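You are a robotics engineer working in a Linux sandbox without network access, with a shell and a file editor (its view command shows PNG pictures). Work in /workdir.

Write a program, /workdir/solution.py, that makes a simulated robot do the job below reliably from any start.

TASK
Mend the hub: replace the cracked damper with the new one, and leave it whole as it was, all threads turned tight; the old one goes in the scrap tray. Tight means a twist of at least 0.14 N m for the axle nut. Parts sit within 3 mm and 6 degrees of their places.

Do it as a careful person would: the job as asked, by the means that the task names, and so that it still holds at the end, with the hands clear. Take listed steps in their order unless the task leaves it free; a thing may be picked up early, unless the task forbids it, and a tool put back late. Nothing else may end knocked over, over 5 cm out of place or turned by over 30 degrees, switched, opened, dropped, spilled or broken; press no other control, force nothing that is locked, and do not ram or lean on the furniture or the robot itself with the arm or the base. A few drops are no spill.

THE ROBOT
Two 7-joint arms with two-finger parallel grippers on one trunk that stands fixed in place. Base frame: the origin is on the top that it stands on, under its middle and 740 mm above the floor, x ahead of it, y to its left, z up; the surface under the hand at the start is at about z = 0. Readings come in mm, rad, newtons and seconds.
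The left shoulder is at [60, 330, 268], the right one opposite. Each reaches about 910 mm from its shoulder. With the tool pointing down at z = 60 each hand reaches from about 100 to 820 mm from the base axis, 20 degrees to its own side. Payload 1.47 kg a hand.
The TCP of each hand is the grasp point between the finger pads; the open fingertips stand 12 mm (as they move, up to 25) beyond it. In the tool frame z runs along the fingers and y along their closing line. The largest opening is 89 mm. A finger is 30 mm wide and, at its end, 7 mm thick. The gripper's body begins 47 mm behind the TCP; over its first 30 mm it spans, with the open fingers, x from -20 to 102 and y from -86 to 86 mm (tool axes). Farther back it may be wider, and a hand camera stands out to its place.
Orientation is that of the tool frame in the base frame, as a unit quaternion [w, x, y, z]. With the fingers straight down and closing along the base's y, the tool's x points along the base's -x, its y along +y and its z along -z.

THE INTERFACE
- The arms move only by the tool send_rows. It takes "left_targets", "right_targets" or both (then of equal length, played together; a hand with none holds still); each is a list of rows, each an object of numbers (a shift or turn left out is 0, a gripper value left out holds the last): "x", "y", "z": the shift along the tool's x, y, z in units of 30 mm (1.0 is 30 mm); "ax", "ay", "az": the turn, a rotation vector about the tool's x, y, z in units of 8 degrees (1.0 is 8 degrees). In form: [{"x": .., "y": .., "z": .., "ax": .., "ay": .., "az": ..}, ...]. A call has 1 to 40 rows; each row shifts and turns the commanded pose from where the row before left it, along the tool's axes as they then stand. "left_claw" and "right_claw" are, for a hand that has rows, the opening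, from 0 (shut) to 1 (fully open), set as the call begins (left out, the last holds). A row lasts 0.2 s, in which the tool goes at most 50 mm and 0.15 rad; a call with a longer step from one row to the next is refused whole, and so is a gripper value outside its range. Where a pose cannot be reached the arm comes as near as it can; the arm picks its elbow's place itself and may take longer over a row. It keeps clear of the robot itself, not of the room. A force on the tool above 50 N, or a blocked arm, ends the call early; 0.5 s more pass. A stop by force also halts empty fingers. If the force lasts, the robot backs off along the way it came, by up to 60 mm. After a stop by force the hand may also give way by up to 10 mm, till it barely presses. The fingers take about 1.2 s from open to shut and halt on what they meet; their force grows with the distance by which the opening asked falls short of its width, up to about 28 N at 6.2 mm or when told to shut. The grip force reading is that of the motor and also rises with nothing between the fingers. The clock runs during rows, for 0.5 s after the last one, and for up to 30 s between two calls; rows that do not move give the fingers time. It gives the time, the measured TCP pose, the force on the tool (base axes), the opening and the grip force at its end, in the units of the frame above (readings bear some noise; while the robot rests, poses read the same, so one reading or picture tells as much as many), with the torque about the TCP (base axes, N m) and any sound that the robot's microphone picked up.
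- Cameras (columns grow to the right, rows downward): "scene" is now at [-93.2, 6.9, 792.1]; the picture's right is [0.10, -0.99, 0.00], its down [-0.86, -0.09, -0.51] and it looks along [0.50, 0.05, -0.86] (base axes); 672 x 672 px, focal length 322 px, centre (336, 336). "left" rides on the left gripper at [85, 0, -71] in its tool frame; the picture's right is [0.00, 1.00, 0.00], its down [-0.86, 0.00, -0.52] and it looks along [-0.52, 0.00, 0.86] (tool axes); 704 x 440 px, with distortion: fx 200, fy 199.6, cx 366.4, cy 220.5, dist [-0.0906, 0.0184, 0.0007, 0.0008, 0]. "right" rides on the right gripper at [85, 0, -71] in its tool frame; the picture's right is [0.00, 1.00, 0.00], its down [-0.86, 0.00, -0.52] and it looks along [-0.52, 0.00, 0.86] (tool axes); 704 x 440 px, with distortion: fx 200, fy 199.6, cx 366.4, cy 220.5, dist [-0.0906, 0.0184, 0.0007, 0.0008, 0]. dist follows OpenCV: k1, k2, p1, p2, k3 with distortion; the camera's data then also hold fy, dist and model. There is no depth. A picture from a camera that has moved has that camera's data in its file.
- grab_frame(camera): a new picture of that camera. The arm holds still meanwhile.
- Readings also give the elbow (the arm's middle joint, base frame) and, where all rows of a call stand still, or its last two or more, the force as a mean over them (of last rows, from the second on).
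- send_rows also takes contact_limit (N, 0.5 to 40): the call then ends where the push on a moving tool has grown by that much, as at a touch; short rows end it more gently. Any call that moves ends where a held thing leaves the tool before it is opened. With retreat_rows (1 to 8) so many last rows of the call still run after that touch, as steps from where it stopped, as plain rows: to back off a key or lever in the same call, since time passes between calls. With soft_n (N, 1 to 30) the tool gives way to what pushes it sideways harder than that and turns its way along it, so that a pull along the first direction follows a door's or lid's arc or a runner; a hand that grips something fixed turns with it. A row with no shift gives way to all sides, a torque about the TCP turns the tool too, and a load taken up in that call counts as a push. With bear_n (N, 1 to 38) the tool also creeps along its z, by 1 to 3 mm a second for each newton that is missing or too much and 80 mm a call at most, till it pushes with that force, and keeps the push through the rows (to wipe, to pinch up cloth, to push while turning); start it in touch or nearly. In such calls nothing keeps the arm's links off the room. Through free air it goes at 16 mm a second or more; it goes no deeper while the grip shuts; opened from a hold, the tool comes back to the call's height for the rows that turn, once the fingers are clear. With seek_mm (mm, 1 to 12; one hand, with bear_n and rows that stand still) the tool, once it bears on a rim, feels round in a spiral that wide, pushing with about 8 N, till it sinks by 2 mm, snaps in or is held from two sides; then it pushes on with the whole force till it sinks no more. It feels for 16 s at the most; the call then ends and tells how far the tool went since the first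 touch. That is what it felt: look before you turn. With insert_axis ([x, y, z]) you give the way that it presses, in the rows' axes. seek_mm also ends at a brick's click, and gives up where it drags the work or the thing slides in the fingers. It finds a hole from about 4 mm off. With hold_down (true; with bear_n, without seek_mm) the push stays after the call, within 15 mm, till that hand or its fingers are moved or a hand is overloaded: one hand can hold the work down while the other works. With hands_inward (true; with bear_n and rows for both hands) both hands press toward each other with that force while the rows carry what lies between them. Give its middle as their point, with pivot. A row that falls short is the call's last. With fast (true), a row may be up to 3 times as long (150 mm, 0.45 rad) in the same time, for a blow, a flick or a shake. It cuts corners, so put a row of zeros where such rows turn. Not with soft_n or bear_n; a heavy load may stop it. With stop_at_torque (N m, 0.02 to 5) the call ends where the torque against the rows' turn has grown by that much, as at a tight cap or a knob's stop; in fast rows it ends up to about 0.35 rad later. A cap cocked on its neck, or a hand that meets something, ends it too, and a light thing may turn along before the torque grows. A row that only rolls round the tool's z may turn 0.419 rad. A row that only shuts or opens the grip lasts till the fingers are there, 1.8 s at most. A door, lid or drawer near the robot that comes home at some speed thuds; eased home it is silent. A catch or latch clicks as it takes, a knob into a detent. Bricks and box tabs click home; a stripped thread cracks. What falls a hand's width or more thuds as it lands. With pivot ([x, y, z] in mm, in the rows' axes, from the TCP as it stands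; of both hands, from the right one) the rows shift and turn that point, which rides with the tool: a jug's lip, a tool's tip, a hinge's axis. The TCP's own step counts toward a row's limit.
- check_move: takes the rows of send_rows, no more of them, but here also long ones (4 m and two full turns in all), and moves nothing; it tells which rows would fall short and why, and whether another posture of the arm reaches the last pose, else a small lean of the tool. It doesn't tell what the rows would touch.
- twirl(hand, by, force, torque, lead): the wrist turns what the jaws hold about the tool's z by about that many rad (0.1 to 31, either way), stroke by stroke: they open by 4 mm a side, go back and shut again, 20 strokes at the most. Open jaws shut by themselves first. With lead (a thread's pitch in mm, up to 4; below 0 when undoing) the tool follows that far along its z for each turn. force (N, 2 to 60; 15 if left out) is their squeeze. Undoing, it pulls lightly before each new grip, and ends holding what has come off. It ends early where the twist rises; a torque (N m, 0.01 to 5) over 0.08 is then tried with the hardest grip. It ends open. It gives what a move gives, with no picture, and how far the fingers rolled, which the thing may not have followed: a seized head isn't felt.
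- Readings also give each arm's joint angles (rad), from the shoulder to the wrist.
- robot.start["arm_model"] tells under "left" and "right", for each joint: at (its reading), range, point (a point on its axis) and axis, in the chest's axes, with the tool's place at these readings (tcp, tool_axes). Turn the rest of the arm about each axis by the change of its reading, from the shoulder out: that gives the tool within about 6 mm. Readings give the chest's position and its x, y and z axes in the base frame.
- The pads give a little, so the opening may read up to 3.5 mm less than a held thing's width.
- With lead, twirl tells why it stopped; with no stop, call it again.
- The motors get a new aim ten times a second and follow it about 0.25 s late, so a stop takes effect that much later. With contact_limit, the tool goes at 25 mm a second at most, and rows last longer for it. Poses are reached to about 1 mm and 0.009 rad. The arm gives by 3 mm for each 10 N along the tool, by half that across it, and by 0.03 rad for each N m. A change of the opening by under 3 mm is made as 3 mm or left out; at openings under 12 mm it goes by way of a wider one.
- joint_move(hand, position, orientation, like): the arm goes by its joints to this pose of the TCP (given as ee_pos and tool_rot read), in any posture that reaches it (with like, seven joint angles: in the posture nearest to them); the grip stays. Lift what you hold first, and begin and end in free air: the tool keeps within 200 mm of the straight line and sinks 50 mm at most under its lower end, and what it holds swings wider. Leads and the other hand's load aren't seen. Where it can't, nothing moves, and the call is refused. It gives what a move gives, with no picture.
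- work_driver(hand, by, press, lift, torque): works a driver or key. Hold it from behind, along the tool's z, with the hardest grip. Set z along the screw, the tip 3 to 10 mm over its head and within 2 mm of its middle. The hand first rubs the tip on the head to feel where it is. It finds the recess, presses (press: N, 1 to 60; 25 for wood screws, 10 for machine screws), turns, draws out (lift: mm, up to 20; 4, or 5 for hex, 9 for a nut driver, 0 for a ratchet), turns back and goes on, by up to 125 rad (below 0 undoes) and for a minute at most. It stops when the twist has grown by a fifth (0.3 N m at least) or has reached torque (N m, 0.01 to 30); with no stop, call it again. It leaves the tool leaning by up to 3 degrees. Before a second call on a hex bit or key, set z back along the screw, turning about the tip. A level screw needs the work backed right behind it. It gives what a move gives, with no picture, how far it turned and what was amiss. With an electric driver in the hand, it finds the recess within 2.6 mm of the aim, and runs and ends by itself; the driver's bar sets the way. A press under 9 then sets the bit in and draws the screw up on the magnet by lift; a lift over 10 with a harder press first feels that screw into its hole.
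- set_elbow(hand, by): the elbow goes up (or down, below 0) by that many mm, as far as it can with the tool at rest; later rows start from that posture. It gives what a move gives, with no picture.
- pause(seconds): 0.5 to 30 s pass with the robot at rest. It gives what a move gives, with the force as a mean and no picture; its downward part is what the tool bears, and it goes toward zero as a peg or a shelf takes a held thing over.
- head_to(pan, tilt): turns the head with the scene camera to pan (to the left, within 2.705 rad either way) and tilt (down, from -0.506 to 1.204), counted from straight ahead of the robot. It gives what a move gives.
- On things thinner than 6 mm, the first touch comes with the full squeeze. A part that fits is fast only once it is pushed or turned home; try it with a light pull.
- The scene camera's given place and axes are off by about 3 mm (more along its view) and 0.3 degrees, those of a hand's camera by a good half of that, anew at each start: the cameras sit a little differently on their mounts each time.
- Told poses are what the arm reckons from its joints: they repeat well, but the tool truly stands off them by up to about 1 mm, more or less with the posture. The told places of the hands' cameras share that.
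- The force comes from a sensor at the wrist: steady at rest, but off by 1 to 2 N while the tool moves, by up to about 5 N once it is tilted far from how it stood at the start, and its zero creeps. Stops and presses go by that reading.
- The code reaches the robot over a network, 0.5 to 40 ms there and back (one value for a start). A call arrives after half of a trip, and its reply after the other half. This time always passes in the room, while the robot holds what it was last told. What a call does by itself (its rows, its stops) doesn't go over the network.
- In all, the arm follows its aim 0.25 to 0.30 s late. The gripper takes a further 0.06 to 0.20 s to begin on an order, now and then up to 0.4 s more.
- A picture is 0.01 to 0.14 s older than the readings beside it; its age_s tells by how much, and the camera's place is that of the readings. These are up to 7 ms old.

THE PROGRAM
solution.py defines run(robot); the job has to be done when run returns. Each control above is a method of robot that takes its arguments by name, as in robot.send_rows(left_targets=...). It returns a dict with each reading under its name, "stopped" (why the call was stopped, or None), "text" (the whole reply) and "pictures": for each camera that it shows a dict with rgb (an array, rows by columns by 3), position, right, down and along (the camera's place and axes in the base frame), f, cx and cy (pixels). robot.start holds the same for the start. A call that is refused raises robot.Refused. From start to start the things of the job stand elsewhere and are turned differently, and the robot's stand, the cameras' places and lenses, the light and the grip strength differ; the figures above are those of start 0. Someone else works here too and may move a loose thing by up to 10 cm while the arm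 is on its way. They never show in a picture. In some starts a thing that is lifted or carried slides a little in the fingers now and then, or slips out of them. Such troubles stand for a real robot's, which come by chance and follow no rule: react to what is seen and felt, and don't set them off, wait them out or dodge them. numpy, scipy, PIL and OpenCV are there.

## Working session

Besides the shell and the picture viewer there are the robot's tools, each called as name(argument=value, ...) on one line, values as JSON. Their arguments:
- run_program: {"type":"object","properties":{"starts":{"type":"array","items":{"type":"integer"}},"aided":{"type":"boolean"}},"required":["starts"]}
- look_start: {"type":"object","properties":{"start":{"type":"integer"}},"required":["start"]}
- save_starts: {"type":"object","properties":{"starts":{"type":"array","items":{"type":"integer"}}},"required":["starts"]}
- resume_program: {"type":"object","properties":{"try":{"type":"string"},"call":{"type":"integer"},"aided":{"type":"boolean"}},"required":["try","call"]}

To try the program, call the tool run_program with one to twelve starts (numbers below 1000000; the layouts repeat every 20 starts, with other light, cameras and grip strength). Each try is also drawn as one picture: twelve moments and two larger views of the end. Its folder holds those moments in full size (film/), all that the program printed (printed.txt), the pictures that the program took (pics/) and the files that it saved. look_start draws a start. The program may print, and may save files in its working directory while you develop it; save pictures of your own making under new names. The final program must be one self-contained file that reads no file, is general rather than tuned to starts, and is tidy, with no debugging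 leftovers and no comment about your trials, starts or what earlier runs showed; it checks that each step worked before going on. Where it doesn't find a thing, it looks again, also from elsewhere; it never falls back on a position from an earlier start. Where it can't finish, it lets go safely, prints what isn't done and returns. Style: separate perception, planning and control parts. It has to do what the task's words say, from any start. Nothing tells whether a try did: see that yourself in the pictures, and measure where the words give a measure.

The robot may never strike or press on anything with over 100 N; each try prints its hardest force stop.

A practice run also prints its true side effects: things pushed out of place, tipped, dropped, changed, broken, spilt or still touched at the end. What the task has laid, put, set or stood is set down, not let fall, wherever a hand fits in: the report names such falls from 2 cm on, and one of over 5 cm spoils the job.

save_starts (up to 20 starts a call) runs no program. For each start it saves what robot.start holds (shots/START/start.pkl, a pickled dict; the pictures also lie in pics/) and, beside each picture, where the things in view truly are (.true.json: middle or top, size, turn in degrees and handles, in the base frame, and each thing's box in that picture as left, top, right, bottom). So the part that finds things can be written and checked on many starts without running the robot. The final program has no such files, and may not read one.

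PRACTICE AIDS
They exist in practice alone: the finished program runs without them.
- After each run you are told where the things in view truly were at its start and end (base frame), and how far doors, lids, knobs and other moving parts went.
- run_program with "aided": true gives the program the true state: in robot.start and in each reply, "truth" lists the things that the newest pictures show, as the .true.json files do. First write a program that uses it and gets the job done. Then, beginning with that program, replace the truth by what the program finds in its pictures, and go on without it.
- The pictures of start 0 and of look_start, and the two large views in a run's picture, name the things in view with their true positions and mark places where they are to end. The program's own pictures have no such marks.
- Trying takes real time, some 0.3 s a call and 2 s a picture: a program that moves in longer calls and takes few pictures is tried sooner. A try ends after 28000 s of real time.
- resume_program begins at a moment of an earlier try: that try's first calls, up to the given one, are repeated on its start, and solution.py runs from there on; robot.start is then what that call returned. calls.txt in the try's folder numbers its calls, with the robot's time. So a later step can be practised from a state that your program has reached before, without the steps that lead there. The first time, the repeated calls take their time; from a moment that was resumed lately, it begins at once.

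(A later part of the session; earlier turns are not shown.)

run_program(starts=[10,14,16,22,24,45,50,61], aided=true)

```text
start 10: the program ran to its end; ended at 493 s after 129 calls; force stops 0; side effects: none; picture: runs/046_start10/film.png
truly, at the start (base frame, mm): damper middle [275.0, 111.0, 24.0], turned -131.0 degrees; damper middle [262.0, -27.0, 100.0], turned 45.0 degrees; damper middle [206.0, -27.0, 100.0], turned 135.0 degrees; sprocket carrier middle [234.0, -55.0, 119.0], turned -90.0 degrees; axle collar middle [234.0, -55.0, 156.0], turned -90.0 degrees; axle washer middle [234.0, -55.0, 166.0], turned -90.0 degrees; axle nut middle [234.0, -55.0, 174.0], turned -90.0 degrees; cracked damper middle [206.0, -83.0, 100.0], turned -135.0 degrees; scrap tray top [322.0, 275.0, 16.0], turned -90.0 degrees; wheel hub middle [234.0, -55.0, 98.0], turned -90.0 degrees; hub board middle [302.0, -55.0, 10.0], turned -90.0 degrees; scrap tray middle [322.0, 275.0, 26.0], turned -90.0 degrees; hub leaflet middle [591.0, -361.0, 133.0], turned -90.0 degrees
truly, at the end (base frame, mm): damper middle [275.0, 111.0, 24.0], turned -131.0 degrees; damper middle [262.0, -82.0, 100.0], turned -45.0 degrees; damper middle [262.0, -27.0, 100.0], turned 45.0 degrees; damper middle [206.0, -27.0, 100.0], turned 135.0 degrees; sprocket carrier middle [263.0, -147.0, 81.0], turned -78.0 degrees; axle collar middle [393.0, -41.0, 21.0], turned -95.0 degrees; axle washer middle [281.0, -385.0, 20.0], turned -120.0 degrees; axle nut middle [394.0, -98.0, 19.0], turned 90.0 degrees; cracked damper middle [207.0, -82.0, 100.0], turned -135.0 degrees; scrap tray top [322.0, 275.0, 16.0], turned -90.0 degrees; blue work t-shirt middle [268.0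, 493.0, 43.0], its own corners (two of the hem, then the upper outer ends) [[385.0, 459.0, 2.0], [315.0, 600.0, 2.0], [264.0, 571.0, 9.0], [293.0, 451.0, 1.0]], the middle of its top edge [201.0, 597.0, 5.0], 12% lying open; scrap tray middle [322.0, 275.0, 26.0], turned -90.0 degrees; hub leaflet middle [591.0, -361.0, 133.0], turned -90.0 degrees; yellow bullet plug middle [174.0, 716.0, 6.0], turned 180.0 degrees; green bullet plug middle [210.0, 746.0, 6.0], turned 180.0 degrees
Mishap: the sprocket carrier slipped out of the fingers.
Stopped: the sprocket carrier is not to be seen. Not done: take off the sprocket carrier; find the cracked damper; put the cracked damper in the tray; fit the new damper; refit the sprocket carrier; refit the collar; refit the washer; refit and tighten the axle nut; check that the cracked damper is still in the tray; take the hands away.

start 14: the program ran to its end; ended at 459 s after 140 calls; force stops 0; side effects: hub carrier is still touched; picture: runs/046_start14/film.png
truly, at the start (base frame, mm): damper middle [366.0, 28.0, 24.0], turned -7.0 degrees; sprocket carrier middle [284.0, -155.0, 119.0], turned -90.0 degrees; axle collar middle [284.0, -155.0, 156.0], turned -90.0 degrees; axle washer middle [284.0, -155.0, 166.0], turned -90.0 degrees; axle nut middle [284.0, -155.0, 174.0], turned -90.0 degrees; scrap tray top [372.0, 175.0, 16.0], turned -90.0 degrees; scrap tray middle [372.0, 175.0, 26.0], turned -90.0 degrees; wheel hub middle [284.0, -155.0, 98.0], turned -90.0 degrees; hub board middle [352.0, -155.0, 10.0], turned -90.0 degrees; blue work t-shirt middle [318.0, 393.0, 43.0], its own corners (two of the hem, then the upper outer ends) [[434.0, 359.0, 2.0], [364.0, 501.0, 2.0],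 [314.0, 471.0, 9.0], [343.0, 351.0, 1.0]], the middle of its top edge [251.0, 497.0, 5.0], 12% lying open
truly, at the end (base frame, mm): damper middle [366.0, 28.0, 24.0], turned -7.0 degrees; damper middle [312.0, -183.0, 100.0], turned -45.0 degrees; damper middle [312.0, -127.0, 100.0], turned 45.0 degrees; damper middle [256.0, -127.0, 100.0], turned 135.0 degrees; sprocket carrier middle [370.0, 14.0, 327.0], turned -98.0 degrees; axle collar middle [443.0, -139.0, 21.0], turned -80.0 degrees; axle washer middle [333.0, -493.0, 18.0], turned -123.0 degrees; axle nut middle [445.0, -199.0, 19.0], turned 60.0 degrees; cracked damper middle [256.0, -183.0, 100.0], turned -135.0 degrees; scrap tray top [372.0, 175.0, 16.0], turned -90.0 degrees; scrap tray middle [372.0, 175.0, 26.0], turned -90.0 degrees; wheel hub middle [284.0, -155.0, 98.0], turned -90.0 degrees; hub board middle [352.0, -155.0, 10.0], turned -90.0 degrees; hub leaflet middle [643.0, -476.0, 133.0], turned -90.0 degrees
Mishap: the sprocket carrier slipped out of the fingers.
Mishap: the fingers met something on the way down to the sprocket carrier.
Mishap: the sprocket carrier cannot be put down as it is held.
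Mishap: the sprocket carrier cannot be put down as it is held.
Mishap: the sprocket carrier cannot be put down as it is held.
Mishap: the sprocket carrier cannot be put down as it is held.
Mishap: the sprocket carrier cannot be put down as it is held.
Mishap: the sprocket carrier cannot be put down as it is held.
Mishap: the sprocket carrier cannot be put down as it is held.
Mishap: the sprocket carrier cannot be put down as it is held.
Stopped: too many mishaps. Not done: take off the sprocket carrier; find the cracked damper; put the cracked damper in the tray; fit the new damper; refit the sprocket carrier; refit the collar; refit the washer; refit and tighten the axle nut; check that the cracked damper is still in the tray; take the hands away.
Mishap: the sprocket carrier cannot be put down as it is held.
Mishap: the sprocket carrier cannot be put down as it is held.
Mishap: the sprocket carrier cannot be put down as it is held.

start 16: the program ran to its end; ended at 417 s after 122 calls; force stops 0; side effects: hub carrier is still touched; picture: runs/046_start16/film.png
truly, at the start (base frame, mm): damper middle [344.0, -28.0, 24.0], turned -136.0 degrees; damper middle [256.0, -177.0, 100.0], turned 135.0 degrees; sprocket carrier middle [284.0, -205.0, 119.0], turned -90.0 degrees; axle collar middle [284.0, -205.0, 156.0], turned -90.0 degrees; axle washer middle [284.0, -205.0, 166.0], turned -90.0 degrees; axle nut middle [284.0, -205.0, 174.0], turned -90.0 degrees; scrap tray top [372.0, 125.0, 16.0], turned -90.0 degrees; wheel hub middle [284.0, -205.0, 98.0], turned -90.0 degrees; scrap tray middle [372.0, 125.0, 26.0], turned -90.0 degrees; hub board middle [352.0, -205.0, 10.0], turned -90.0 degrees
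truly, at the end (base frame, mm): damper middle [344.0, -29.0, 24.0], turned -136.0 degrees; damper middle [312.0, -233.0, 100.0], turned -45.0 degrees; damper middle [312.0, -177.0, 100.0], turned 45.0 degrees; damper middle [256.0, -177.0, 100.0], turned 135.0 degrees; sprocket carrier middle [372.0, 11.0, 331.0], turned -117.0 degrees; axle collar middle [444.0, -188.0, 21.0], turned -81.0 degrees; axle washer middle [332.0, -534.0, 20.0], turned -121.0 degrees; axle nut middle [443.0, -247.0, 19.0], turned 60.0 degrees; cracked damper middle [256.0, -233.0, 100.0], turned -135.0 degrees; scrap tray top [372.0, 125.0, 16.0], turned -90.0 degrees; scrap tray middle [372.0, 125.0, 26.0], turned -90.0 degrees; wheel hub middle [284.0, -205.0, 98.0], turned -90.0 degrees; hub leaflet middle [630.0, -529.0, 133.0], turned -86.0 degrees; hub board middle [352.0, -205.0, 10.0], turned -90.0 degrees; blue work t-shirt middle [318.0, 343.0, 43.0], its own corners (two of the hem, then the upper outer ends) [[435.0, 309.0, 2.0], [364.0, 451.0, 2.0], [314.0, 421.0, 9.0], [343.0, 301.0, 1.0]], the middle of its top edge [251.0, 447.0, 5.0], 12% lying open
Mishap: the sprocket carrier slipped out of the fingers.
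Mishap: the sprocket carrier cannot be put down as it is held.
Mishap: the sprocket carrier cannot be put down as it is held.
Mishap: the sprocket carrier cannot be put down as it is held.
Mishap: the sprocket carrier cannot be put down as it is held.
Mishap: the sprocket carrier cannot be put down as it is held.
Mishap: the sprocket carrier cannot be put down as it is held.
Mishap: the sprocket carrier cannot be put down as it is held.
Mishap: the sprocket carrier cannot be put down as it is held.
Mishap: the sprocket carrier cannot be put down as it is held.
Stopped: too many mishaps. Not done: take off the sprocket carrier; find the cracked damper; put the cracked damper in the tray; fit the new damper; refit the sprocket carrier; refit the collar; refit the washer; refit and tighten the axle nut; check that the cracked damper is still in the tray; take the hands away.
Mishap: the sprocket carrier cannot be put down as it is held.
Mishap: the sprocket carrier cannot be put down as it is held.
Mishap: the sprocket carrier cannot be put down as it is held.

start 22: the program ran to its end; ended at 589 s after 186 calls; force stops 0; side effects: hub carrier is still touched; picture: runs/046_start22/film.png
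truly, at the start (base frame, mm): damper middle [241.0, -15.0, 24.0], turned -30.0 degrees; sprocket carrier middle [284.0, -205.0, 119.0], turned -90.0 degrees; axle collar middle [284.0, -205.0, 156.0], turned -90.0 degrees; axle washer middle [284.0, -205.0, 166.0], turned -90.0 degrees; axle nut middle [284.0, -205.0, 174.0], turned -90.0 degrees; scrap tray top [372.0, 125.0, 16.0], turned -90.0 degrees; scrap tray middle [372.0, 125.0, 26.0], turned -90.0 degrees; wheel hub middle [284.0, -205.0, 98.0], turned -90.0 degrees; hub board middle [352.0, -205.0, 10.0], turned -90.0 degrees; hub leaflet middle [631.0, -403.0, 133.0], turned -93.0 degrees
truly, at the end (base frame, mm): damper middle [255.0, -234.0, 100.0], turned -136.0 degrees; damper middle [313.0, -234.0, 100.0], turned -45.0 degrees; damper middle [312.0, -177.0, 100.0], turned 45.0 degrees; damper middle [256.0, -177.0, 100.0], turned 135.0 degrees; sprocket carrier middle [372.0, 12.0, 327.0], turned -180.0 degrees; axle collar middle [444.0, -189.0, 21.0], turned -29.0 degrees; axle washer middle [330.0, -536.0, 20.0], turned -120.0 degrees; axle nut middle [446.0, -250.0, 19.0], turned 60.0 degrees; cracked damper middle [373.0, 128.0, 28.0], turned -90.0 degrees; scrap tray top [372.0, 125.0, 16.0], turned -90.0 degrees; scrap tray middle [372.0, 125.0, 26.0], turned -90.0 degrees; wheel hub middle [284.0, -205.0, 98.0], turned -90.0 degrees; hub board middle [352.0, -205.0, 10.0], turned -90.0 degrees; hub leaflet middle [643.0, -407.0, 133.0], turned -93.0 degrees; blue work t-shirt middle [318.0, 343.0, 43.0], its own corners (two of the hem, then the upper outer ends) [[435.0, 309.0, 2.0], [364.0, 451.0, 2.0], [314.0, 421.0, 9.0], [343.0, 301.0, 1.0]], the middle of its top edge [251.0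, 447.0, 5.0], 12% lying open
Mishap: the sprocket carrier slipped out of the fingers.
Mishap: there is no room to take the sprocket carrier.
Mishap: the sprocket carrier cannot be put down as it is held.
Mishap: the sprocket carrier cannot be put down as it is held.
Mishap: the sprocket carrier cannot be put down as it is held.
Mishap: the sprocket carrier cannot be put down as it is held.
Mishap: the sprocket carrier cannot be put down as it is held.
Mishap: the sprocket carrier cannot be put down as it is held.
Mishap: the sprocket carrier cannot be put down as it is held.
Mishap: the sprocket carrier cannot be put down as it is held.
Stopped: too many mishaps. Not done: refit the sprocket carrier; refit the collar; refit the washer; refit and tighten the axle nut; check that the cracked damper is still in the tray; take the hands away.
Mishap: the sprocket carrier cannot be put down as it is held.
Mishap: the sprocket carrier cannot be put down as it is held.
Mishap: the sprocket carrier cannot be put down as it is held.

start 24: the program ran to its end; ended at 417 s after 123 calls; force stops 0; side effects: hub carrier is still touched; picture: runs/046_start24/film.png
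truly, at the start (base frame, mm): damper middle [169.0, -70.0, 24.0], turned 136.0 degrees; sprocket carrier middle [234.0, -205.0, 119.0], turned -90.0 degrees; axle collar middle [234.0, -205.0, 156.0], turned -90.0 degrees; axle washer middle [234.0, -205.0, 166.0], turned -90.0 degrees; axle nut middle [234.0, -205.0, 174.0], turned -90.0 degrees; scrap tray top [322.0, 125.0, 16.0], turned -90.0 degrees; scrap tray middle [322.0, 125.0, 26.0], turned -90.0 degrees; wheel hub middle [234.0, -205.0, 98.0], turned -90.0 degrees; hub leaflet middle [577.0, -513.0, 133.0], turned -91.0 degrees; hub board middle [302.0, -205.0, 10.0], turned -90.0 degrees
truly, at the end (base frame, mm): damper middle [169.0, -71.0, 24.0], turned 136.0 degrees; damper middle [262.0, -233.0, 100.0], turned -45.0 degrees; damper middle [262.0, -177.0, 100.0], turned 45.0 degrees; damper middle [206.0, -177.0, 100.0], turned 135.0 degrees; sprocket carrier middle [367.0, 10.0, 330.0], turned -180.0 degrees; axle collar middle [394.0, -188.0, 21.0], turned -90.0 degrees; axle washer middle [282.0, -535.0, 20.0], turned -120.0 degrees; axle nut middle [395.0, -248.0, 19.0], turned 60.0 degrees; cracked damper middle [206.0, -234.0, 100.0], turned -135.0 degrees; scrap tray top [322.0, 125.0, 16.0], turned -90.0 degrees; scrap tray middle [322.0, 125.0, 26.0], turned -90.0 degrees; hub leaflet middle [577.0, -513.0, 133.0], turned -91.0 degrees; wheel hub middle [234.0, -205.0, 98.0], turned -90.0 degrees; hub board middle [302.0, -205.0, 10.0], turned -90.0 degrees; blue work t-shirt middle [268.0, 343.0, 43.0], its own corners (two of the hem, then the upper outer ends) [[385.0, 309.0, 2.0], [315.0, 450.0, 2.0], [264.0, 421.0, 9.0], [293.0, 301.0, 1.0]], the middle of its top edge [201.0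, 447.0, 5.0], 12% lying open
Mishap: the sprocket carrier slipped out of the fingers.
Mishap: the sprocket carrier cannot be put down as it is held.
Mishap: the sprocket carrier cannot be put down as it is held.
Mishap: the sprocket carrier cannot be put down as it is held.
Mishap: the sprocket carrier cannot be put down as it is held.
Mishap: the sprocket carrier cannot be put down as it is held.
Mishap: the sprocket carrier cannot be put down as it is held.
Mishap: the sprocket carrier cannot be put down as it is held.
Mishap: the sprocket carrier cannot be put down as it is held.
Mishap: the sprocket carrier cannot be put down as it is held.
Stopped: too many mishaps. Not done: take off the sprocket carrier; find the cracked damper; put the cracked damper in the tray; fit the new damper; refit the sprocket carrier; refit the collar; refit the washer; refit and tighten the axle nut; check that the cracked damper is still in the tray; take the hands away.
Mishap: the sprocket carrier cannot be put down as it is held.
Mishap: the sprocket carrier cannot be put down as it is held.
Mishap: the sprocket carrier cannot be put down as it is held.

start 45: the program ran to its end; ended at 425 s after 122 calls; force stops 0; side effects: hub carrier is still touched; picture: runs/046_start45/film.png
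truly, at the start (base frame, mm): damper middle [267.0, -24.0, 24.0], turned -61.0 degrees; sprocket carrier middle [284.0, -155.0, 119.0], turned -90.0 degrees; axle collar middle [284.0, -155.0, 156.0], turned -90.0 degrees; axle washer middle [284.0, -155.0, 166.0], turned -90.0 degrees; axle nut middle [284.0, -155.0, 174.0], turned -90.0 degrees; scrap tray top [372.0, 175.0, 16.0], turned -90.0 degrees; wheel hub middle [284.0, -155.0, 98.0], turned -90.0 degrees; hub board middle [352.0, -155.0, 10.0], turned -90.0 degrees; scrap tray middle [372.0, 175.0, 26.0], turned -90.0 degrees
truly, at the end (base frame, mm): damper middle [267.0, -24.0, 24.0], turned -61.0 degrees; damper middle [312.0, -183.0, 100.0], turned -45.0 degrees; damper middle [312.0, -126.0, 100.0], turned 45.0 degrees; damper middle [256.0, -127.0, 100.0], turned 135.0 degrees; sprocket carrier middle [370.0, 12.0, 329.0], turned 147.0 degrees; axle collar middle [443.0, -139.0, 21.0], turned -89.0 degrees; axle washer middle [333.0, -484.0, 20.0], turned -121.0 degrees; axle nut middle [444.0, -198.0, 19.0], turned 60.0 degrees; cracked damper middle [256.0, -183.0, 100.0], turned -135.0 degrees; scrap tray top [372.0, 175.0, 16.0], turned -90.0 degrees; scrap tray middle [372.0, 175.0, 26.0], turned -90.0 degrees; wheel hub middle [284.0, -155.0, 98.0], turned -90.0 degrees; hub board middle [352.0, -155.0, 10.0], turned -90.0 degrees; hub leaflet middle [631.0, -504.0, 133.0], turned -90.0 degrees
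Mishap: the sprocket carrier slipped out of the fingers.
Mishap: the sprocket carrier cannot be put down as it is held.
Mishap: the sprocket carrier cannot be put down as it is held.
Mishap: the sprocket carrier cannot be put down as it is held.
Mishap: the sprocket carrier cannot be put down as it is held.
Mishap: the sprocket carrier cannot be put down as it is held.
Mishap: the sprocket carrier cannot be put down as it is held.
Mishap: the sprocket carrier cannot be put down as it is held.
Mishap: the sprocket carrier cannot be put down as it is held.
Mishap: the sprocket carrier cannot be put down as it is held.
Stopped: too many mishaps. Not done: take off the sprocket carrier; find the cracked damper; put the cracked damper in the tray; fit the new damper; refit the sprocket carrier; refit the collar; refit the washer; refit and tighten the axle nut; check that the cracked damper is still in the tray; take the hands away.
Mishap: the sprocket carrier cannot be put down as it is held.
Mishap: the sprocket carrier cannot be put down as it is held.
Mishap: the sprocket carrier cannot be put down as it is held.

start 50: the program ran to its end; ended at 476 s after 118 calls; force stops 0; side effects: hub carrier is still touched; picture: runs/046_start50/film.png
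truly, at the start (base frame, mm): damper middle [275.0, 111.0, 24.0], turned -131.0 degrees; sprocket carrier middle [234.0, -55.0, 119.0], turned -90.0 degrees; axle collar middle [234.0, -55.0, 156.0], turned -90.0 degrees; axle washer middle [234.0, -55.0, 166.0], turned -90.0 degrees; axle nut middle [234.0, -55.0, 174.0], turned -90.0 degrees; scrap tray top [322.0, 275.0, 16.0], turned -90.0 degrees; scrap tray middle [322.0, 275.0, 26.0], turned -90.0 degrees; wheel hub middle [234.0, -55.0, 98.0], turned -90.0 degrees; hub board middle [302.0, -55.0, 10.0], turned -90.0 degrees; blue work t-shirt middle [268.0, 493.0, 43.0], its own corners (two of the hem, then the upper outer ends) [[384.0, 459.0, 2.0], [314.0, 601.0, 2.0], [264.0, 571.0, 9.0], [293.0, 451.0, 1.0]], the middle of its top edge [201.0, 597.0, 5.0], 12% lying open; hub leaflet middle [591.0, -360.0, 133.0], turned -90.0 degrees
truly, at the end (base frame, mm): damper middle [276.0, 111.0, 24.0], turned -131.0 degrees; damper middle [263.0, -83.0, 100.0], turned -45.0 degrees; damper middle [263.0, -26.0, 100.0], turned 45.0 degrees; damper middle [206.0, -26.0, 100.0], turned 135.0 degrees; sprocket carrier middle [163.0, -275.0, 60.0], turned 86.0 degrees; axle collar middle [394.0, -38.0, 21.0], turned -94.0 degrees; axle washer middle [283.0, -385.0, 20.0], turned -120.0 degrees; axle nut middle [393.0, -97.0, 19.0], turned 90.0 degrees; cracked damper middle [206.0, -83.0, 100.0], turned -135.0 degrees; scrap tray top [322.0, 275.0, 16.0], turned -90.0 degrees; blue work t-shirt middle [268.0, 493.0, 43.0], its own corners (two of the hem, then the upper outer ends) [[384.0, 459.0, 2.0], [314.0, 601.0, 2.0], [264.0, 571.0, 9.0], [293.0, 451.0, 1.0]], the middle of its top edge [201.0, 597.0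, 5.0], 12% lying open; scrap tray middle [322.0, 275.0, 26.0], turned -90.0 degrees; hub leaflet middle [591.0, -360.0, 133.0], turned -90.0 degrees; yellow bullet plug middle [174.0, 716.0, 6.0], turned -180.0 degrees; green bullet plug middle [210.0, 746.0, 6.0], turned -180.0 degrees
Mishap: the sprocket carrier slipped out of the fingers.
Stopped: the sprocket carrier is not to be seen. Not done: take off the sprocket carrier; find the cracked damper; put the cracked damper in the tray; fit the new damper; refit the sprocket carrier; refit the collar; refit the washer; refit and tighten the axle nut; check that the cracked damper is still in the tray; take the hands away.

start 61: the program ran to its end; ended at 555 s after 153 calls; force stops 0; side effects: none; picture: runs/046_start61/film.png
truly, at the start (base frame, mm): damper middle [152.0, -55.0, 24.0], turned -8.0 degrees; sprocket carrier middle [234.0, -205.0, 119.0], turned -90.0 degrees; axle collar middle [234.0, -205.0, 156.0], turned -90.0 degrees; axle washer middle [234.0, -205.0, 166.0], turned -90.0 degrees; axle nut middle [234.0, -205.0, 174.0], turned -90.0 degrees; scrap tray top [322.0, 125.0, 16.0], turned -90.0 degrees; hub leaflet middle [585.0, -516.0, 133.0], turned -89.0 degrees; wheel hub middle [234.0, -205.0, 98.0], turned -90.0 degrees; scrap tray middle [322.0, 125.0, 26.0], turned -90.0 degrees; hub board middle [302.0, -205.0, 10.0], turned -90.0 degrees
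truly, at the end (base frame, mm): damper middle [152.0, -55.0, 24.0], turned -8.0 degrees; damper middle [262.0, -233.0, 100.0], turned -45.0 degrees; damper middle [262.0, -177.0, 100.0], turned 45.0 degrees; damper middle [206.0, -177.0, 100.0], turned 135.0 degrees; sprocket carrier middle [306.0, -280.0, 75.0], turned 85.0 degrees; axle collar middle [393.0, -189.0, 21.0], turned -78.0 degrees; axle washer middle [282.0, -544.0, 18.0], turned -123.0 degrees; axle nut middle [395.0, -248.0, 19.0], turned 60.0 degrees; cracked damper middle [206.0, -233.0, 100.0], turned -135.0 degrees; scrap tray top [322.0, 125.0, 16.0], turned -90.0 degrees; blue work t-shirt middle [268.0, 343.0, 43.0], its own corners (two of the hem, then the upper outer ends) [[385.0, 309.0, 2.0], [314.0, 451.0, 2.0], [264.0, 421.0, 9.0], [293.0, 301.0, 1.0]], the middle of its top edge [201.0, 447.0, 5.0], 12% lying open; yellow bullet plug middle [174.0, 566.0, 6.0], turned -180.0 degrees; hub leaflet middle [585.0, -516.0, 133.0], turned -89.0 degrees; wheel hub middle [234.0, -205.0, 98.0], turned -90.0 degrees; red bullet plug middle [102.0, 566.0, 6.0], turned -180.0 degrees; hub board middle [302.0, -205.0, 10.0], turned -90.0 degrees
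Mishap: the sprocket carrier slipped out of the fingers.
Mishap: the sprocket carrier slipped out of the fingers.
Stopped: the sprocket carrier is not to be seen. Not done: take off the sprocket carrier; find the cracked damper; put the cracked damper in the tray; fit the new damper; refit the sprocket carrier; refit the collar; refit the washer; refit and tighten the axle nut; check that the cracked damper is still in the tray; take the hands away.
```

```bash
cd /workdir; for s in 10 14 16 22 24 45 50 61; do echo "== $s"; grep -A200 -m1 "FORCED" runs/046_start$s/log.txt | grep -E "FORCED|suspects|locate|plan.*\('|PRINT|set_e" | awk '!/cannot be put/ || !c++' | head -14 | cut -c1-200; done; grep -B14 -m1 "cannot be put" runs/046_start16/log.txt | cut -c1-200
```

```text
== 10
[344] FORCED DROP sprocket carrier (247.6,-102.8,198.6 h-0.2 t0.1) 50
[345] PRINT Mishap: the sprocket carrier slipped out of the fingers.
[349] suspects sprocket carrier 0 [] TRUE 263,-147,0/81 h-78 t69 11s
[361] suspects sprocket carrier 0 [] TRUE 263,-147,0/81 h-78 t69 9s
[372] suspects sprocket carrier 0 [] TRUE 263,-147,0/81 h-78 t69 10s
[387]    . set_e l 0 {'by': 200} (310.3,461.4,327.4 h-0.1 t0.4) F [0.1, -0.1, -0.4] Tz -0.01 w 36.5 J -3.0 0.8 2.7 2.3 -0.3 1.5 -0.1 e -104 385 510 STOP out of reach ['left : row 1']
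[397] suspects sprocket carrier 0 [] TRUE 263,-147,0/81 h-78 t69 9s
[415] suspects sprocket carrier 1 ['(105.1,58.4,59.1 h41.6 t63.8)'] TRUE 263,-147,0/81 h-78 t69 9s
[440]    . set_e l 0 {'by': 200} (127.9,66.5,222.2 h150.0 t0.3) F [0.1, -0.1, -0.4] Tz -0.02 w 88.8 J 1.1 -0.7 0.2 2.7 0.1 1.2 -2.5 e -22 463 522 STOP out of reach ['left : row 1']
[444] locate sprocket carrier lead [128.  67.  71.] None  TRUE 263,-147,0/81 h-78 t69 3s
[449] suspects sprocket carrier 0 [] TRUE 263,-147,0/81 h-78 t69 8s
[461] suspects sprocket carrier 0 [] TRUE 263,-147,0/81 h-78 t69 7s
[472] suspects sprocket carrier 0 [] TRUE 263,-147,0/81 h-78 t69 8s
[482] suspects sprocket carrier 0 [] TRUE 263,-147,0/81 h-78 t69 8s
== 14
[344] FORCED DROP sprocket carrier (297.3,-203.3,198.6 h0.0 t0.1) 50
[344] PRINT Mishap: the sprocket carrier slipped out of the fingers.
[346]    . set_e r 0 {'by': 200} (311.5,-249.5,262.4 h-0.1 t0.1) F [0.0, -0.6, 0.4] Tz 0.0 w 64.1 J 0.6 -0.8 -0.2 2.6 -0.2 1.3 0.5 e -71 -439 512 STOP out of reach ['right : row 1']
[350]    . set_e r 0 {'by': 200} (284.3,-238.9,224.8 h90.0 t0.2) F [-0.1, -0.4, 0.3] Tz 0.0 w 88.7 J 0.6 -0.9 -0.2 2.7 -0.2 1.3 -1.0 e -85 -452 497 STOP out of reach ['right : row 1']
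[352] suspects sprocket carrier 1 ['(320.1,-395.5,65.6 h-31.9 t0.3)'] TRUE 321,-394,12/40 h148 t180 10s
[374] locate sprocket carrier lead [ 320. -396.   38.] (320.4,-394.1,66.4 h-32.2 t0.0) mid [ 320.4 -394.1   38.9] up [-0.  0. -1.] tilt 180 m 0.68 TRUE 321,-394,12/40 h148 t180 7s
[374] plan (320.4,-394.1,66.4 h-32.2 t0.0) ('right', '(320.4,-394.1,70.8 h-32.2 t0.0)', 26.0, 0.22)
[391] PRINT Mishap: the fingers met something on the way down to the sprocket carrier.
[396]    . set_e r 0 {'by': 200} (285.1,-239.0,225.9 h89.7 t0.0) F [-0.1, -0.4, 0.1] Tz 0.0 w 88.7 J 0.4 -0.8 -0.0 2.7 -0.0 1.3 -1.1 e -106 -409 502 STOP out of reach ['right : row 1']
[399] suspects sprocket carrier 1 ['(320.2,-394.7,66.9 h-32.6 t0.9)'] TRUE 321,-394,12/40 h148 t180 11s
[421] locate sprocket carrier lead [ 321. -395.   39.] (320.5,-393.9,66.6 h-32.4 t0.0) mid [ 320.5 -393.9   39.1] up [ 0.  0. -1.] tilt 180 m 0.68 TRUE 321,-394,12/40 h148 t180 7s
[421] plan (320.5,-393.9,66.6 h-32.4 t0.0) ('right', '(320.5,-393.9,71.0 h57.6 t0.0)', 26.0, np.float64(0.26))
[459] PRINT Mishap: the sprocket carrier cannot be put down as it is held.
[459] PRINT Stopped: too many mishaps. Not done: take off the sprocket carrier; find the cracked damper; put the cracked damper in the tray; fit the new damper; refit the sprocket carrier; refit the c
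== 16
[346] FORCED DROP sprocket carrier (304.5,-276.3,198.6 h0.1 t0.0) 74
[347] PRINT Mishap: the sprocket carrier slipped out of the fingers.
[351]    . set_e r 0 {'by': 200} (283.8,-289.5,225.2 h90.0 t0.1) F [-0.3, -0.6, -0.4] Tz 0.0 w 88.8 J 0.4 -0.9 -0.2 2.8 -0.1 1.3 -1.3 e -126 -412 486 STOP out of reach ['right : row 1']
[354] suspects sprocket carrier 1 ['(312.7,-432.6,64.8 h-177.1 t0.3)'] TRUE 314,-432,12/40 h93 t180 10s
[376] locate sprocket carrier lead [ 313. -432.   37.] (313.9,-431.9,66.5 h3.0 t0.0) mid [ 313.9 -431.9   39. ] up [-0. -0. -1.] tilt 180 m 0.65 TRUE 314,-432,12/40 h93 t180 7s
[376] plan (313.9,-431.9,66.5 h3.0 t0.0) ('right', '(313.9,-431.9,70.9 h3.0 t0.0)', 26.0, 0.21)
[417] PRINT Mishap: the sprocket carrier cannot be put down as it is held.
[417] PRINT Stopped: too many mishaps. Not done: take off the sprocket carrier; find the cracked damper; put the cracked damper in the tray; fit the new damper; refit the sprocket carrier; refit the c
== 22
[442] FORCED DROP sprocket carrier (291.4,-228.6,198.9 h0.1 t0.1) 24
[444] PRINT Mishap: the sprocket carrier slipped out of the fingers.
[449] suspects sprocket carrier 0 [] TRUE 303,-240,50/149 h-114 t53 9s
[470] locate sprocket carrier lead [ 285. -205.  120.] None  TRUE 303,-240,50/149 h-114 t53 3s
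[478] suspects sprocket carrier 0 [] TRUE 303,-240,50/149 h-114 t53 8s
[488] suspects sprocket carrier 1 ['(488.1,-309.0,67.3 h-15.4 t7.2)'] TRUE 476,-303,9/41 h-91 t177 7s
[508] locate sprocket carrier lead [ 485. -309.   40.] (478.0,-303.4,66.6 h3.2 t0.0) mid [ 478.  -303.4   39.1] up [-0. -0. -1.] tilt 180 m 0.61 TRUE 477,-304,12/40 h-87 t180 6s
[508] PRINT Mishap: there is no room to take the sprocket carrier.
[525] suspects sprocket carrier 2 ['(477.3,-303.8,67.8 h-87.2 t1.3)'] TRUE 477,-304,12/40 h-87 t180 8s
[551] locate sprocket carrier lead [ 478. -303.   40.] (477.5,-303.8,66.4 h2.9 t0.0) mid [ 477.5 -303.8   38.9] up [ 0. -0. -1.] tilt 180 m 0.62 TRUE 477,-304,12/40 h-87 t180 6s
[551] plan (477.5,-303.8,66.4 h2.9 t0.0) ('right', '(477.5,-303.8,70.8 h92.9 t0.0)', 26.0, 2.91)
[589] PRINT Mishap: the sprocket carrier cannot be put down as it is held.
[589] PRINT Stopped: too many mishaps. Not done: refit the sprocket carrier; refit the collar; refit the washer; refit and tighten the axle nut; check that the cracked damper is still in the tray; tak
== 24
[340] FORCED DROP sprocket carrier (247.4,-252.3,199.0 h0.1 t0.0) 50
[341] PRINT Mishap: the sprocket carrier slipped out of the fingers.
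[353] suspects sprocket carrier 1 ['(328.0,-411.1,64.5 h-32.2 t0.3)'] TRUE 328,-411,12/40 h148 t180 11s
[376] locate sprocket carrier lead [ 328. -411.   37.] (328.6,-410.1,66.5 h-32.2 t0.0) mid [ 328.6 -410.1   39. ] up [-0. -0. -1.] tilt 180 m 0.66 TRUE 328,-411,12/40 h148 t180 7s
[376] plan (328.6,-410.1,66.5 h-32.2 t0.0) ('right', '(328.6,-410.1,70.9 h-32.2 t0.0)', 26.0, 0.19)
[401]    . set_e l 0 {'by': 200} (309.5,460.3,330.6 h-0.1 t0.1) F [-0.3, 0.2, -0.2] Tz -0.01 w 88.8 J -0.1 -0.7 -0.3 2.3 -0.2 1.5 -0.3 e -92 328 524 STOP out of reach ['left : row 1']
[417] PRINT Mishap: the sprocket carrier cannot be put down as it is held.
[417] PRINT Stopped: too many mishaps. Not done: take off the sprocket carrier; find the cracked damper; put the cracked damper in the tray; fit the new damper; refit the sprocket carrier; refit the c
== 45
[350] FORCED DROP sprocket carrier (303.0,-226.5,198.4 h0.1 t0.0) 74
[351] PRINT Mishap: the sprocket carrier slipped out of the fingers.
[356]    . set_e r 0 {'by': 200} (283.8,-239.7,224.2 h89.8 t0.1) F [0.0, -0.3, 0.1] Tz 0.0 w 88.8 J 0.6 -0.9 -0.2 2.7 -0.2 1.3 -1.0 e -87 -448 498 STOP out of reach ['right : row 1']
[359] suspects sprocket carrier 1 ['(321.1,-399.8,65.1 h10.4 t0.4)'] TRUE 323,-398,12/40 h100 t180 10s
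[382] locate sprocket carrier lead [ 321. -400.   38.] (321.7,-398.4,66.2 h10.4 t0.0) mid [ 321.7 -398.4   38.7] up [-0. -0. -1.] tilt 180 m 0.67 TRUE 323,-398,12/40 h100 t180 7s
[382] plan (321.7,-398.4,66.2 h10.4 t0.0) ('right', '(321.7,-398.4,70.6 h10.4 t0.0)', 26.0, 0.22)
[408]    . set_e l 0 {'by': 200} (311.6,458.6,329.4 h-0.2 t0.2) F [0.3, -0.3, 0.0] Tz -0.03 w 88.8 J -0.0 -0.7 -0.3 2.3 -0.2 1.5 -0.2 e -95 342 522 STOP out of reach ['left : row 1']
[425] PRINT Mishap: the sprocket carrier cannot be put down as it is held.
[425] PRINT Stopped: too many mishaps. Not done: take off the sprocket carrier; find the cracked damper; put the cracked damper in the tray; fit the new damper; refit the sprocket carrier; refit the c
== 50
[356] FORCED DROP sprocket carrier (255.2,-126.3,198.9 h0.1 t0.2) 73
[357] PRINT Mishap: the sprocket carrier slipped out of the fingers.
[361] suspects sprocket carrier 2 ['(148.5,-286.8,42.1 h78.2 t42.9)'] TRUE 162,-275,-33/61 h87 t44 9s
[372] suspects sprocket carrier 1 ['(147.5,-285.3,42.4 h-12.2 t43.2)'] TRUE 162,-275,-33/61 h87 t44 9s
[384] suspects sprocket carrier 0 [] TRUE 162,-275,-33/61 h87 t44 9s
[398] suspects sprocket carrier 2 ['(146.8,-285.9,40.4 h-12.1 t43.5)'] TRUE 162,-275,-33/61 h87 t44 9s
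[412] suspects sprocket carrier 0 [] TRUE 163,-275,-33/61 h87 t43 9s
[423]    . set_e l 0 {'by': 200} (312.0,459.8,330.3 h0.0 t0.5) F [-0.3, -0.1, 0.2] Tz -0.02 w 36.3 J -2.9 0.8 2.7 2.3 -0.3 1.6 -0.1 e -101 390 511 STOP out of reach ['left : row 1']
[434] suspects sprocket carrier 0 [] TRUE 163,-275,-33/60 h87 t43 8s
[444] suspects sprocket carrier 0 [] TRUE 163,-275,-33/60 h87 t43 7s
[455] suspects sprocket carrier 0 [] TRUE 163,-275,-33/60 h87 t43 7s
[465] suspects sprocket carrier 0 [] TRUE 163,-275,-33/60 h87 t43 8s
[465] PRINT Stopped: the sprocket carrier is not to be seen. Not done: take off the sprocket carrier; find the cracked damper; put the cracked damper in the tray; fit the new damper; refit the sprocke
== 61
[346] FORCED DROP sprocket carrier (260.7,-300.9,198.9 h0.1 t0.2) 99
[347] PRINT Mishap: the sprocket carrier slipped out of the fingers.
[358] suspects sprocket carrier 1 ['(271.2,-448.5,65.6 h7.8 t0.4)'] TRUE 272,-447,12/40 h98 t180 10s
[375]    . set_e r 0 {'by': 200} (272.3,-446.7,144.5 h90.0 t0.4) F [0.1, -0.5, -0.1] Tz -0.01 w 88.9 J -0.2 -0.8 -0.3 2.9 -0.3 1.0 -1.9 e -112 -313 510 STOP out of reach ['right : row 1']
[382] locate sprocket carrier lead [ 271. -448.   38.] (271.7,-447.5,66.3 h7.7 t0.0) mid [ 271.7 -447.5   38.8] up [-0. -0. -1.] tilt 180 m 0.65 TRUE 272,-447,12/40 h98 t180 7s
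[382] plan (271.7,-447.5,66.3 h7.7 t0.0) ('right', '(271.7,-447.5,70.7 h7.7 t0.0)', 26.0, 0.35)
[406] PRINT Mishap: the sprocket carrier slipped out of the fingers.
[418] suspects sprocket carrier 2 ['(321.7,-293.0,92.5 h7.1 t49.3)'] TRUE 306,-280,-25/75 h85 t131 8s
[438] locate sprocket carrier lead [ 305. -280.   75.] None  TRUE 306,-280,-25/75 h85 t131 7s
[449] suspects sprocket carrier 0 [] TRUE 306,-280,-25/75 h85 t131 7s
[458] suspects sprocket carrier 2 ['(321.6,-292.9,91.6 h6.9 t49.2)'] TRUE 306,-280,-25/75 h85 t131 8s
[478] locate sprocket carrier lead [ 305. -280.   74.] None  TRUE 306,-280,-25/75 h85 t131 6s
[489] suspects sprocket carrier 0 [] TRUE 306,-280,-25/75 h85 t131 8s
[499] suspects sprocket carrier 0 [] TRUE 306,-280,-25/75 h85 t131 8s
[390] find sprocket carrier near (313.0,-431.8,65.6 h2.8 t0.0) 30 -> (313.0,-431.7,65.4 h2.7 t0.0) m 0.63 tint [-0.    0.02] TRUE 314,-432,12/40 h93 t180
[393]    . send_ r 8 {'contact_limit': 6} (313.5,-431.8,70.8 h3.0 t0.3) F [0.1, -1.2, 0.4] Tz 0.0 w 33.6 J -0.2 -0.4 -0.2 2.9 -0.1 0.6 -0.3 e -1 -327 559 STOP stopped in row 8 (right hand): the force 
[394]    . send_ r 1 {'right_claw': 0.0} (313.0,-431.6,71.8 h3.0 t0.4) F [0.5, -2.3, 1.1] Tz -0.01 w 26.0 J -0.2 -0.4 -0.2 2.9 -0.1 0.6 -0.3 e -2 -327 559  
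[395]    . send_ r 3  (312.1,-431.4,87.9 h3.0 t0.3) F [-0.2, -0.6, -7.4] Tz 0.01 w 26.0 J -0.2 -0.4 -0.2 2.9 -0.1 0.7 -0.3 e -20 -322 555  
[401]    . send_ r 25  (370.6,-20.9,332.5 h-0.3 t89.8) F [0.1, 0.2, -6.8] Tz 0.03 w 26.0 J 0.4 -0.3 -0.2 2.6 1.7 1.3 -0.8 e 24 -358 562  
[405]    . send_ l 12 {'left_claw': 0.7191011235955056} (370.5,137.2,332.4 h-0.3 t89.6) F [0.9, 0.4, 0.9] Tz -0.14 w 64.0 J 0.4 -0.4 -0.5 2.6 1.3 1.6 -0.7 e 11 375 558  
[405] look 35 left (370.5,137.2,332.1 h-0.3 t89.6)
[408]    . send_ l 10 {'contact_limit': 6} (371.4,90.3,332.2 h-0.3 t89.9) F [1.1, 0.5, 0.9] Tz -0.16 w 64.0 J 0.4 -0.4 -0.4 2.7 1.5 1.4 -0.7 e 14 374 559  
[408] look 36 left (371.4,90.3,331.9 h-0.3 t89.9)
[410]    . send_ l 9 {'contact_limit': 6} (371.4,44.9,332.2 h-0.3 t89.9) F [1.1, 0.4, 1.0] Tz -0.16 w 64.0 J 0.5 -0.3 -0.3 2.6 1.6 1.4 -0.8 e 23 368 561  
[412]    . send_ l 1 {'left_claw': 0.0} (371.4,45.2,332.1 h-0.3 t89.9) F [1.1, 0.6, 1.0] Tz -0.15 w 47.2 J 0.5 -0.3 -0.3 2.6 1.6 1.4 -0.8 e 23 368 561  
[413]    . send_ r 1 {'right_claw': 0.38202247191011235} (370.5,-20.9,332.9 h-0.5 t89.8) F [-0.6, 0.4, -2.5] Tz 0.01 w 33.2 J 0.4 -0.3 -0.2 2.6 1.7 1.3 -0.8 e 25 -358 562  
[414]    . send_ r 3  (370.3,-66.4,332.5 h-0.2 t89.8) F [-0.2, 0.1, 0.0] Tz -0.01 w 33.6 J 0.4 -0.4 -0.3 2.7 1.6 1.4 -0.8 e 15 -363 560  
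[417]    . send_ r 12  (310.0,-460.5,329.5 h0.2 t0.6) F [-0.3, -0.3, -0.3] Tz 0.0 w 33.6 J -0.2 -0.7 -0.2 2.3 -0.1 1.5 -0.3 e -87 -316 526  
[417] PRINT Mishap: the sprocket carrier cannot be put down as it is held.
```

```bash
cd /workdir && cp /tmp/solution_044.py solution.py && wc -l solution.py src/*.py && ls runs | tail -30 && diff -r /tmp/src_044 src | wc -l
```

```text
  1731 solution.py
   179 src/10_geometry.py
   214 src/20_parts.py
   408 src/30_vision.py
   347 src/40_planning.py
   180 src/50_control.py
   458 src/60_job.py
  3517 total
043_start73
043_start74
043_start75
043_start76
043_start77
043_start78
043_start79
043_start80
043_start81
044_start82
044_start83
044_start84
044_start85
044_start86
044_start87
044_start88
044_start89
044_start90
044_start91
044_start92
044_start93
045_start61
046_start10
046_start14
046_start16
046_start22
046_start24
046_start45
046_start50
046_start61
227
```

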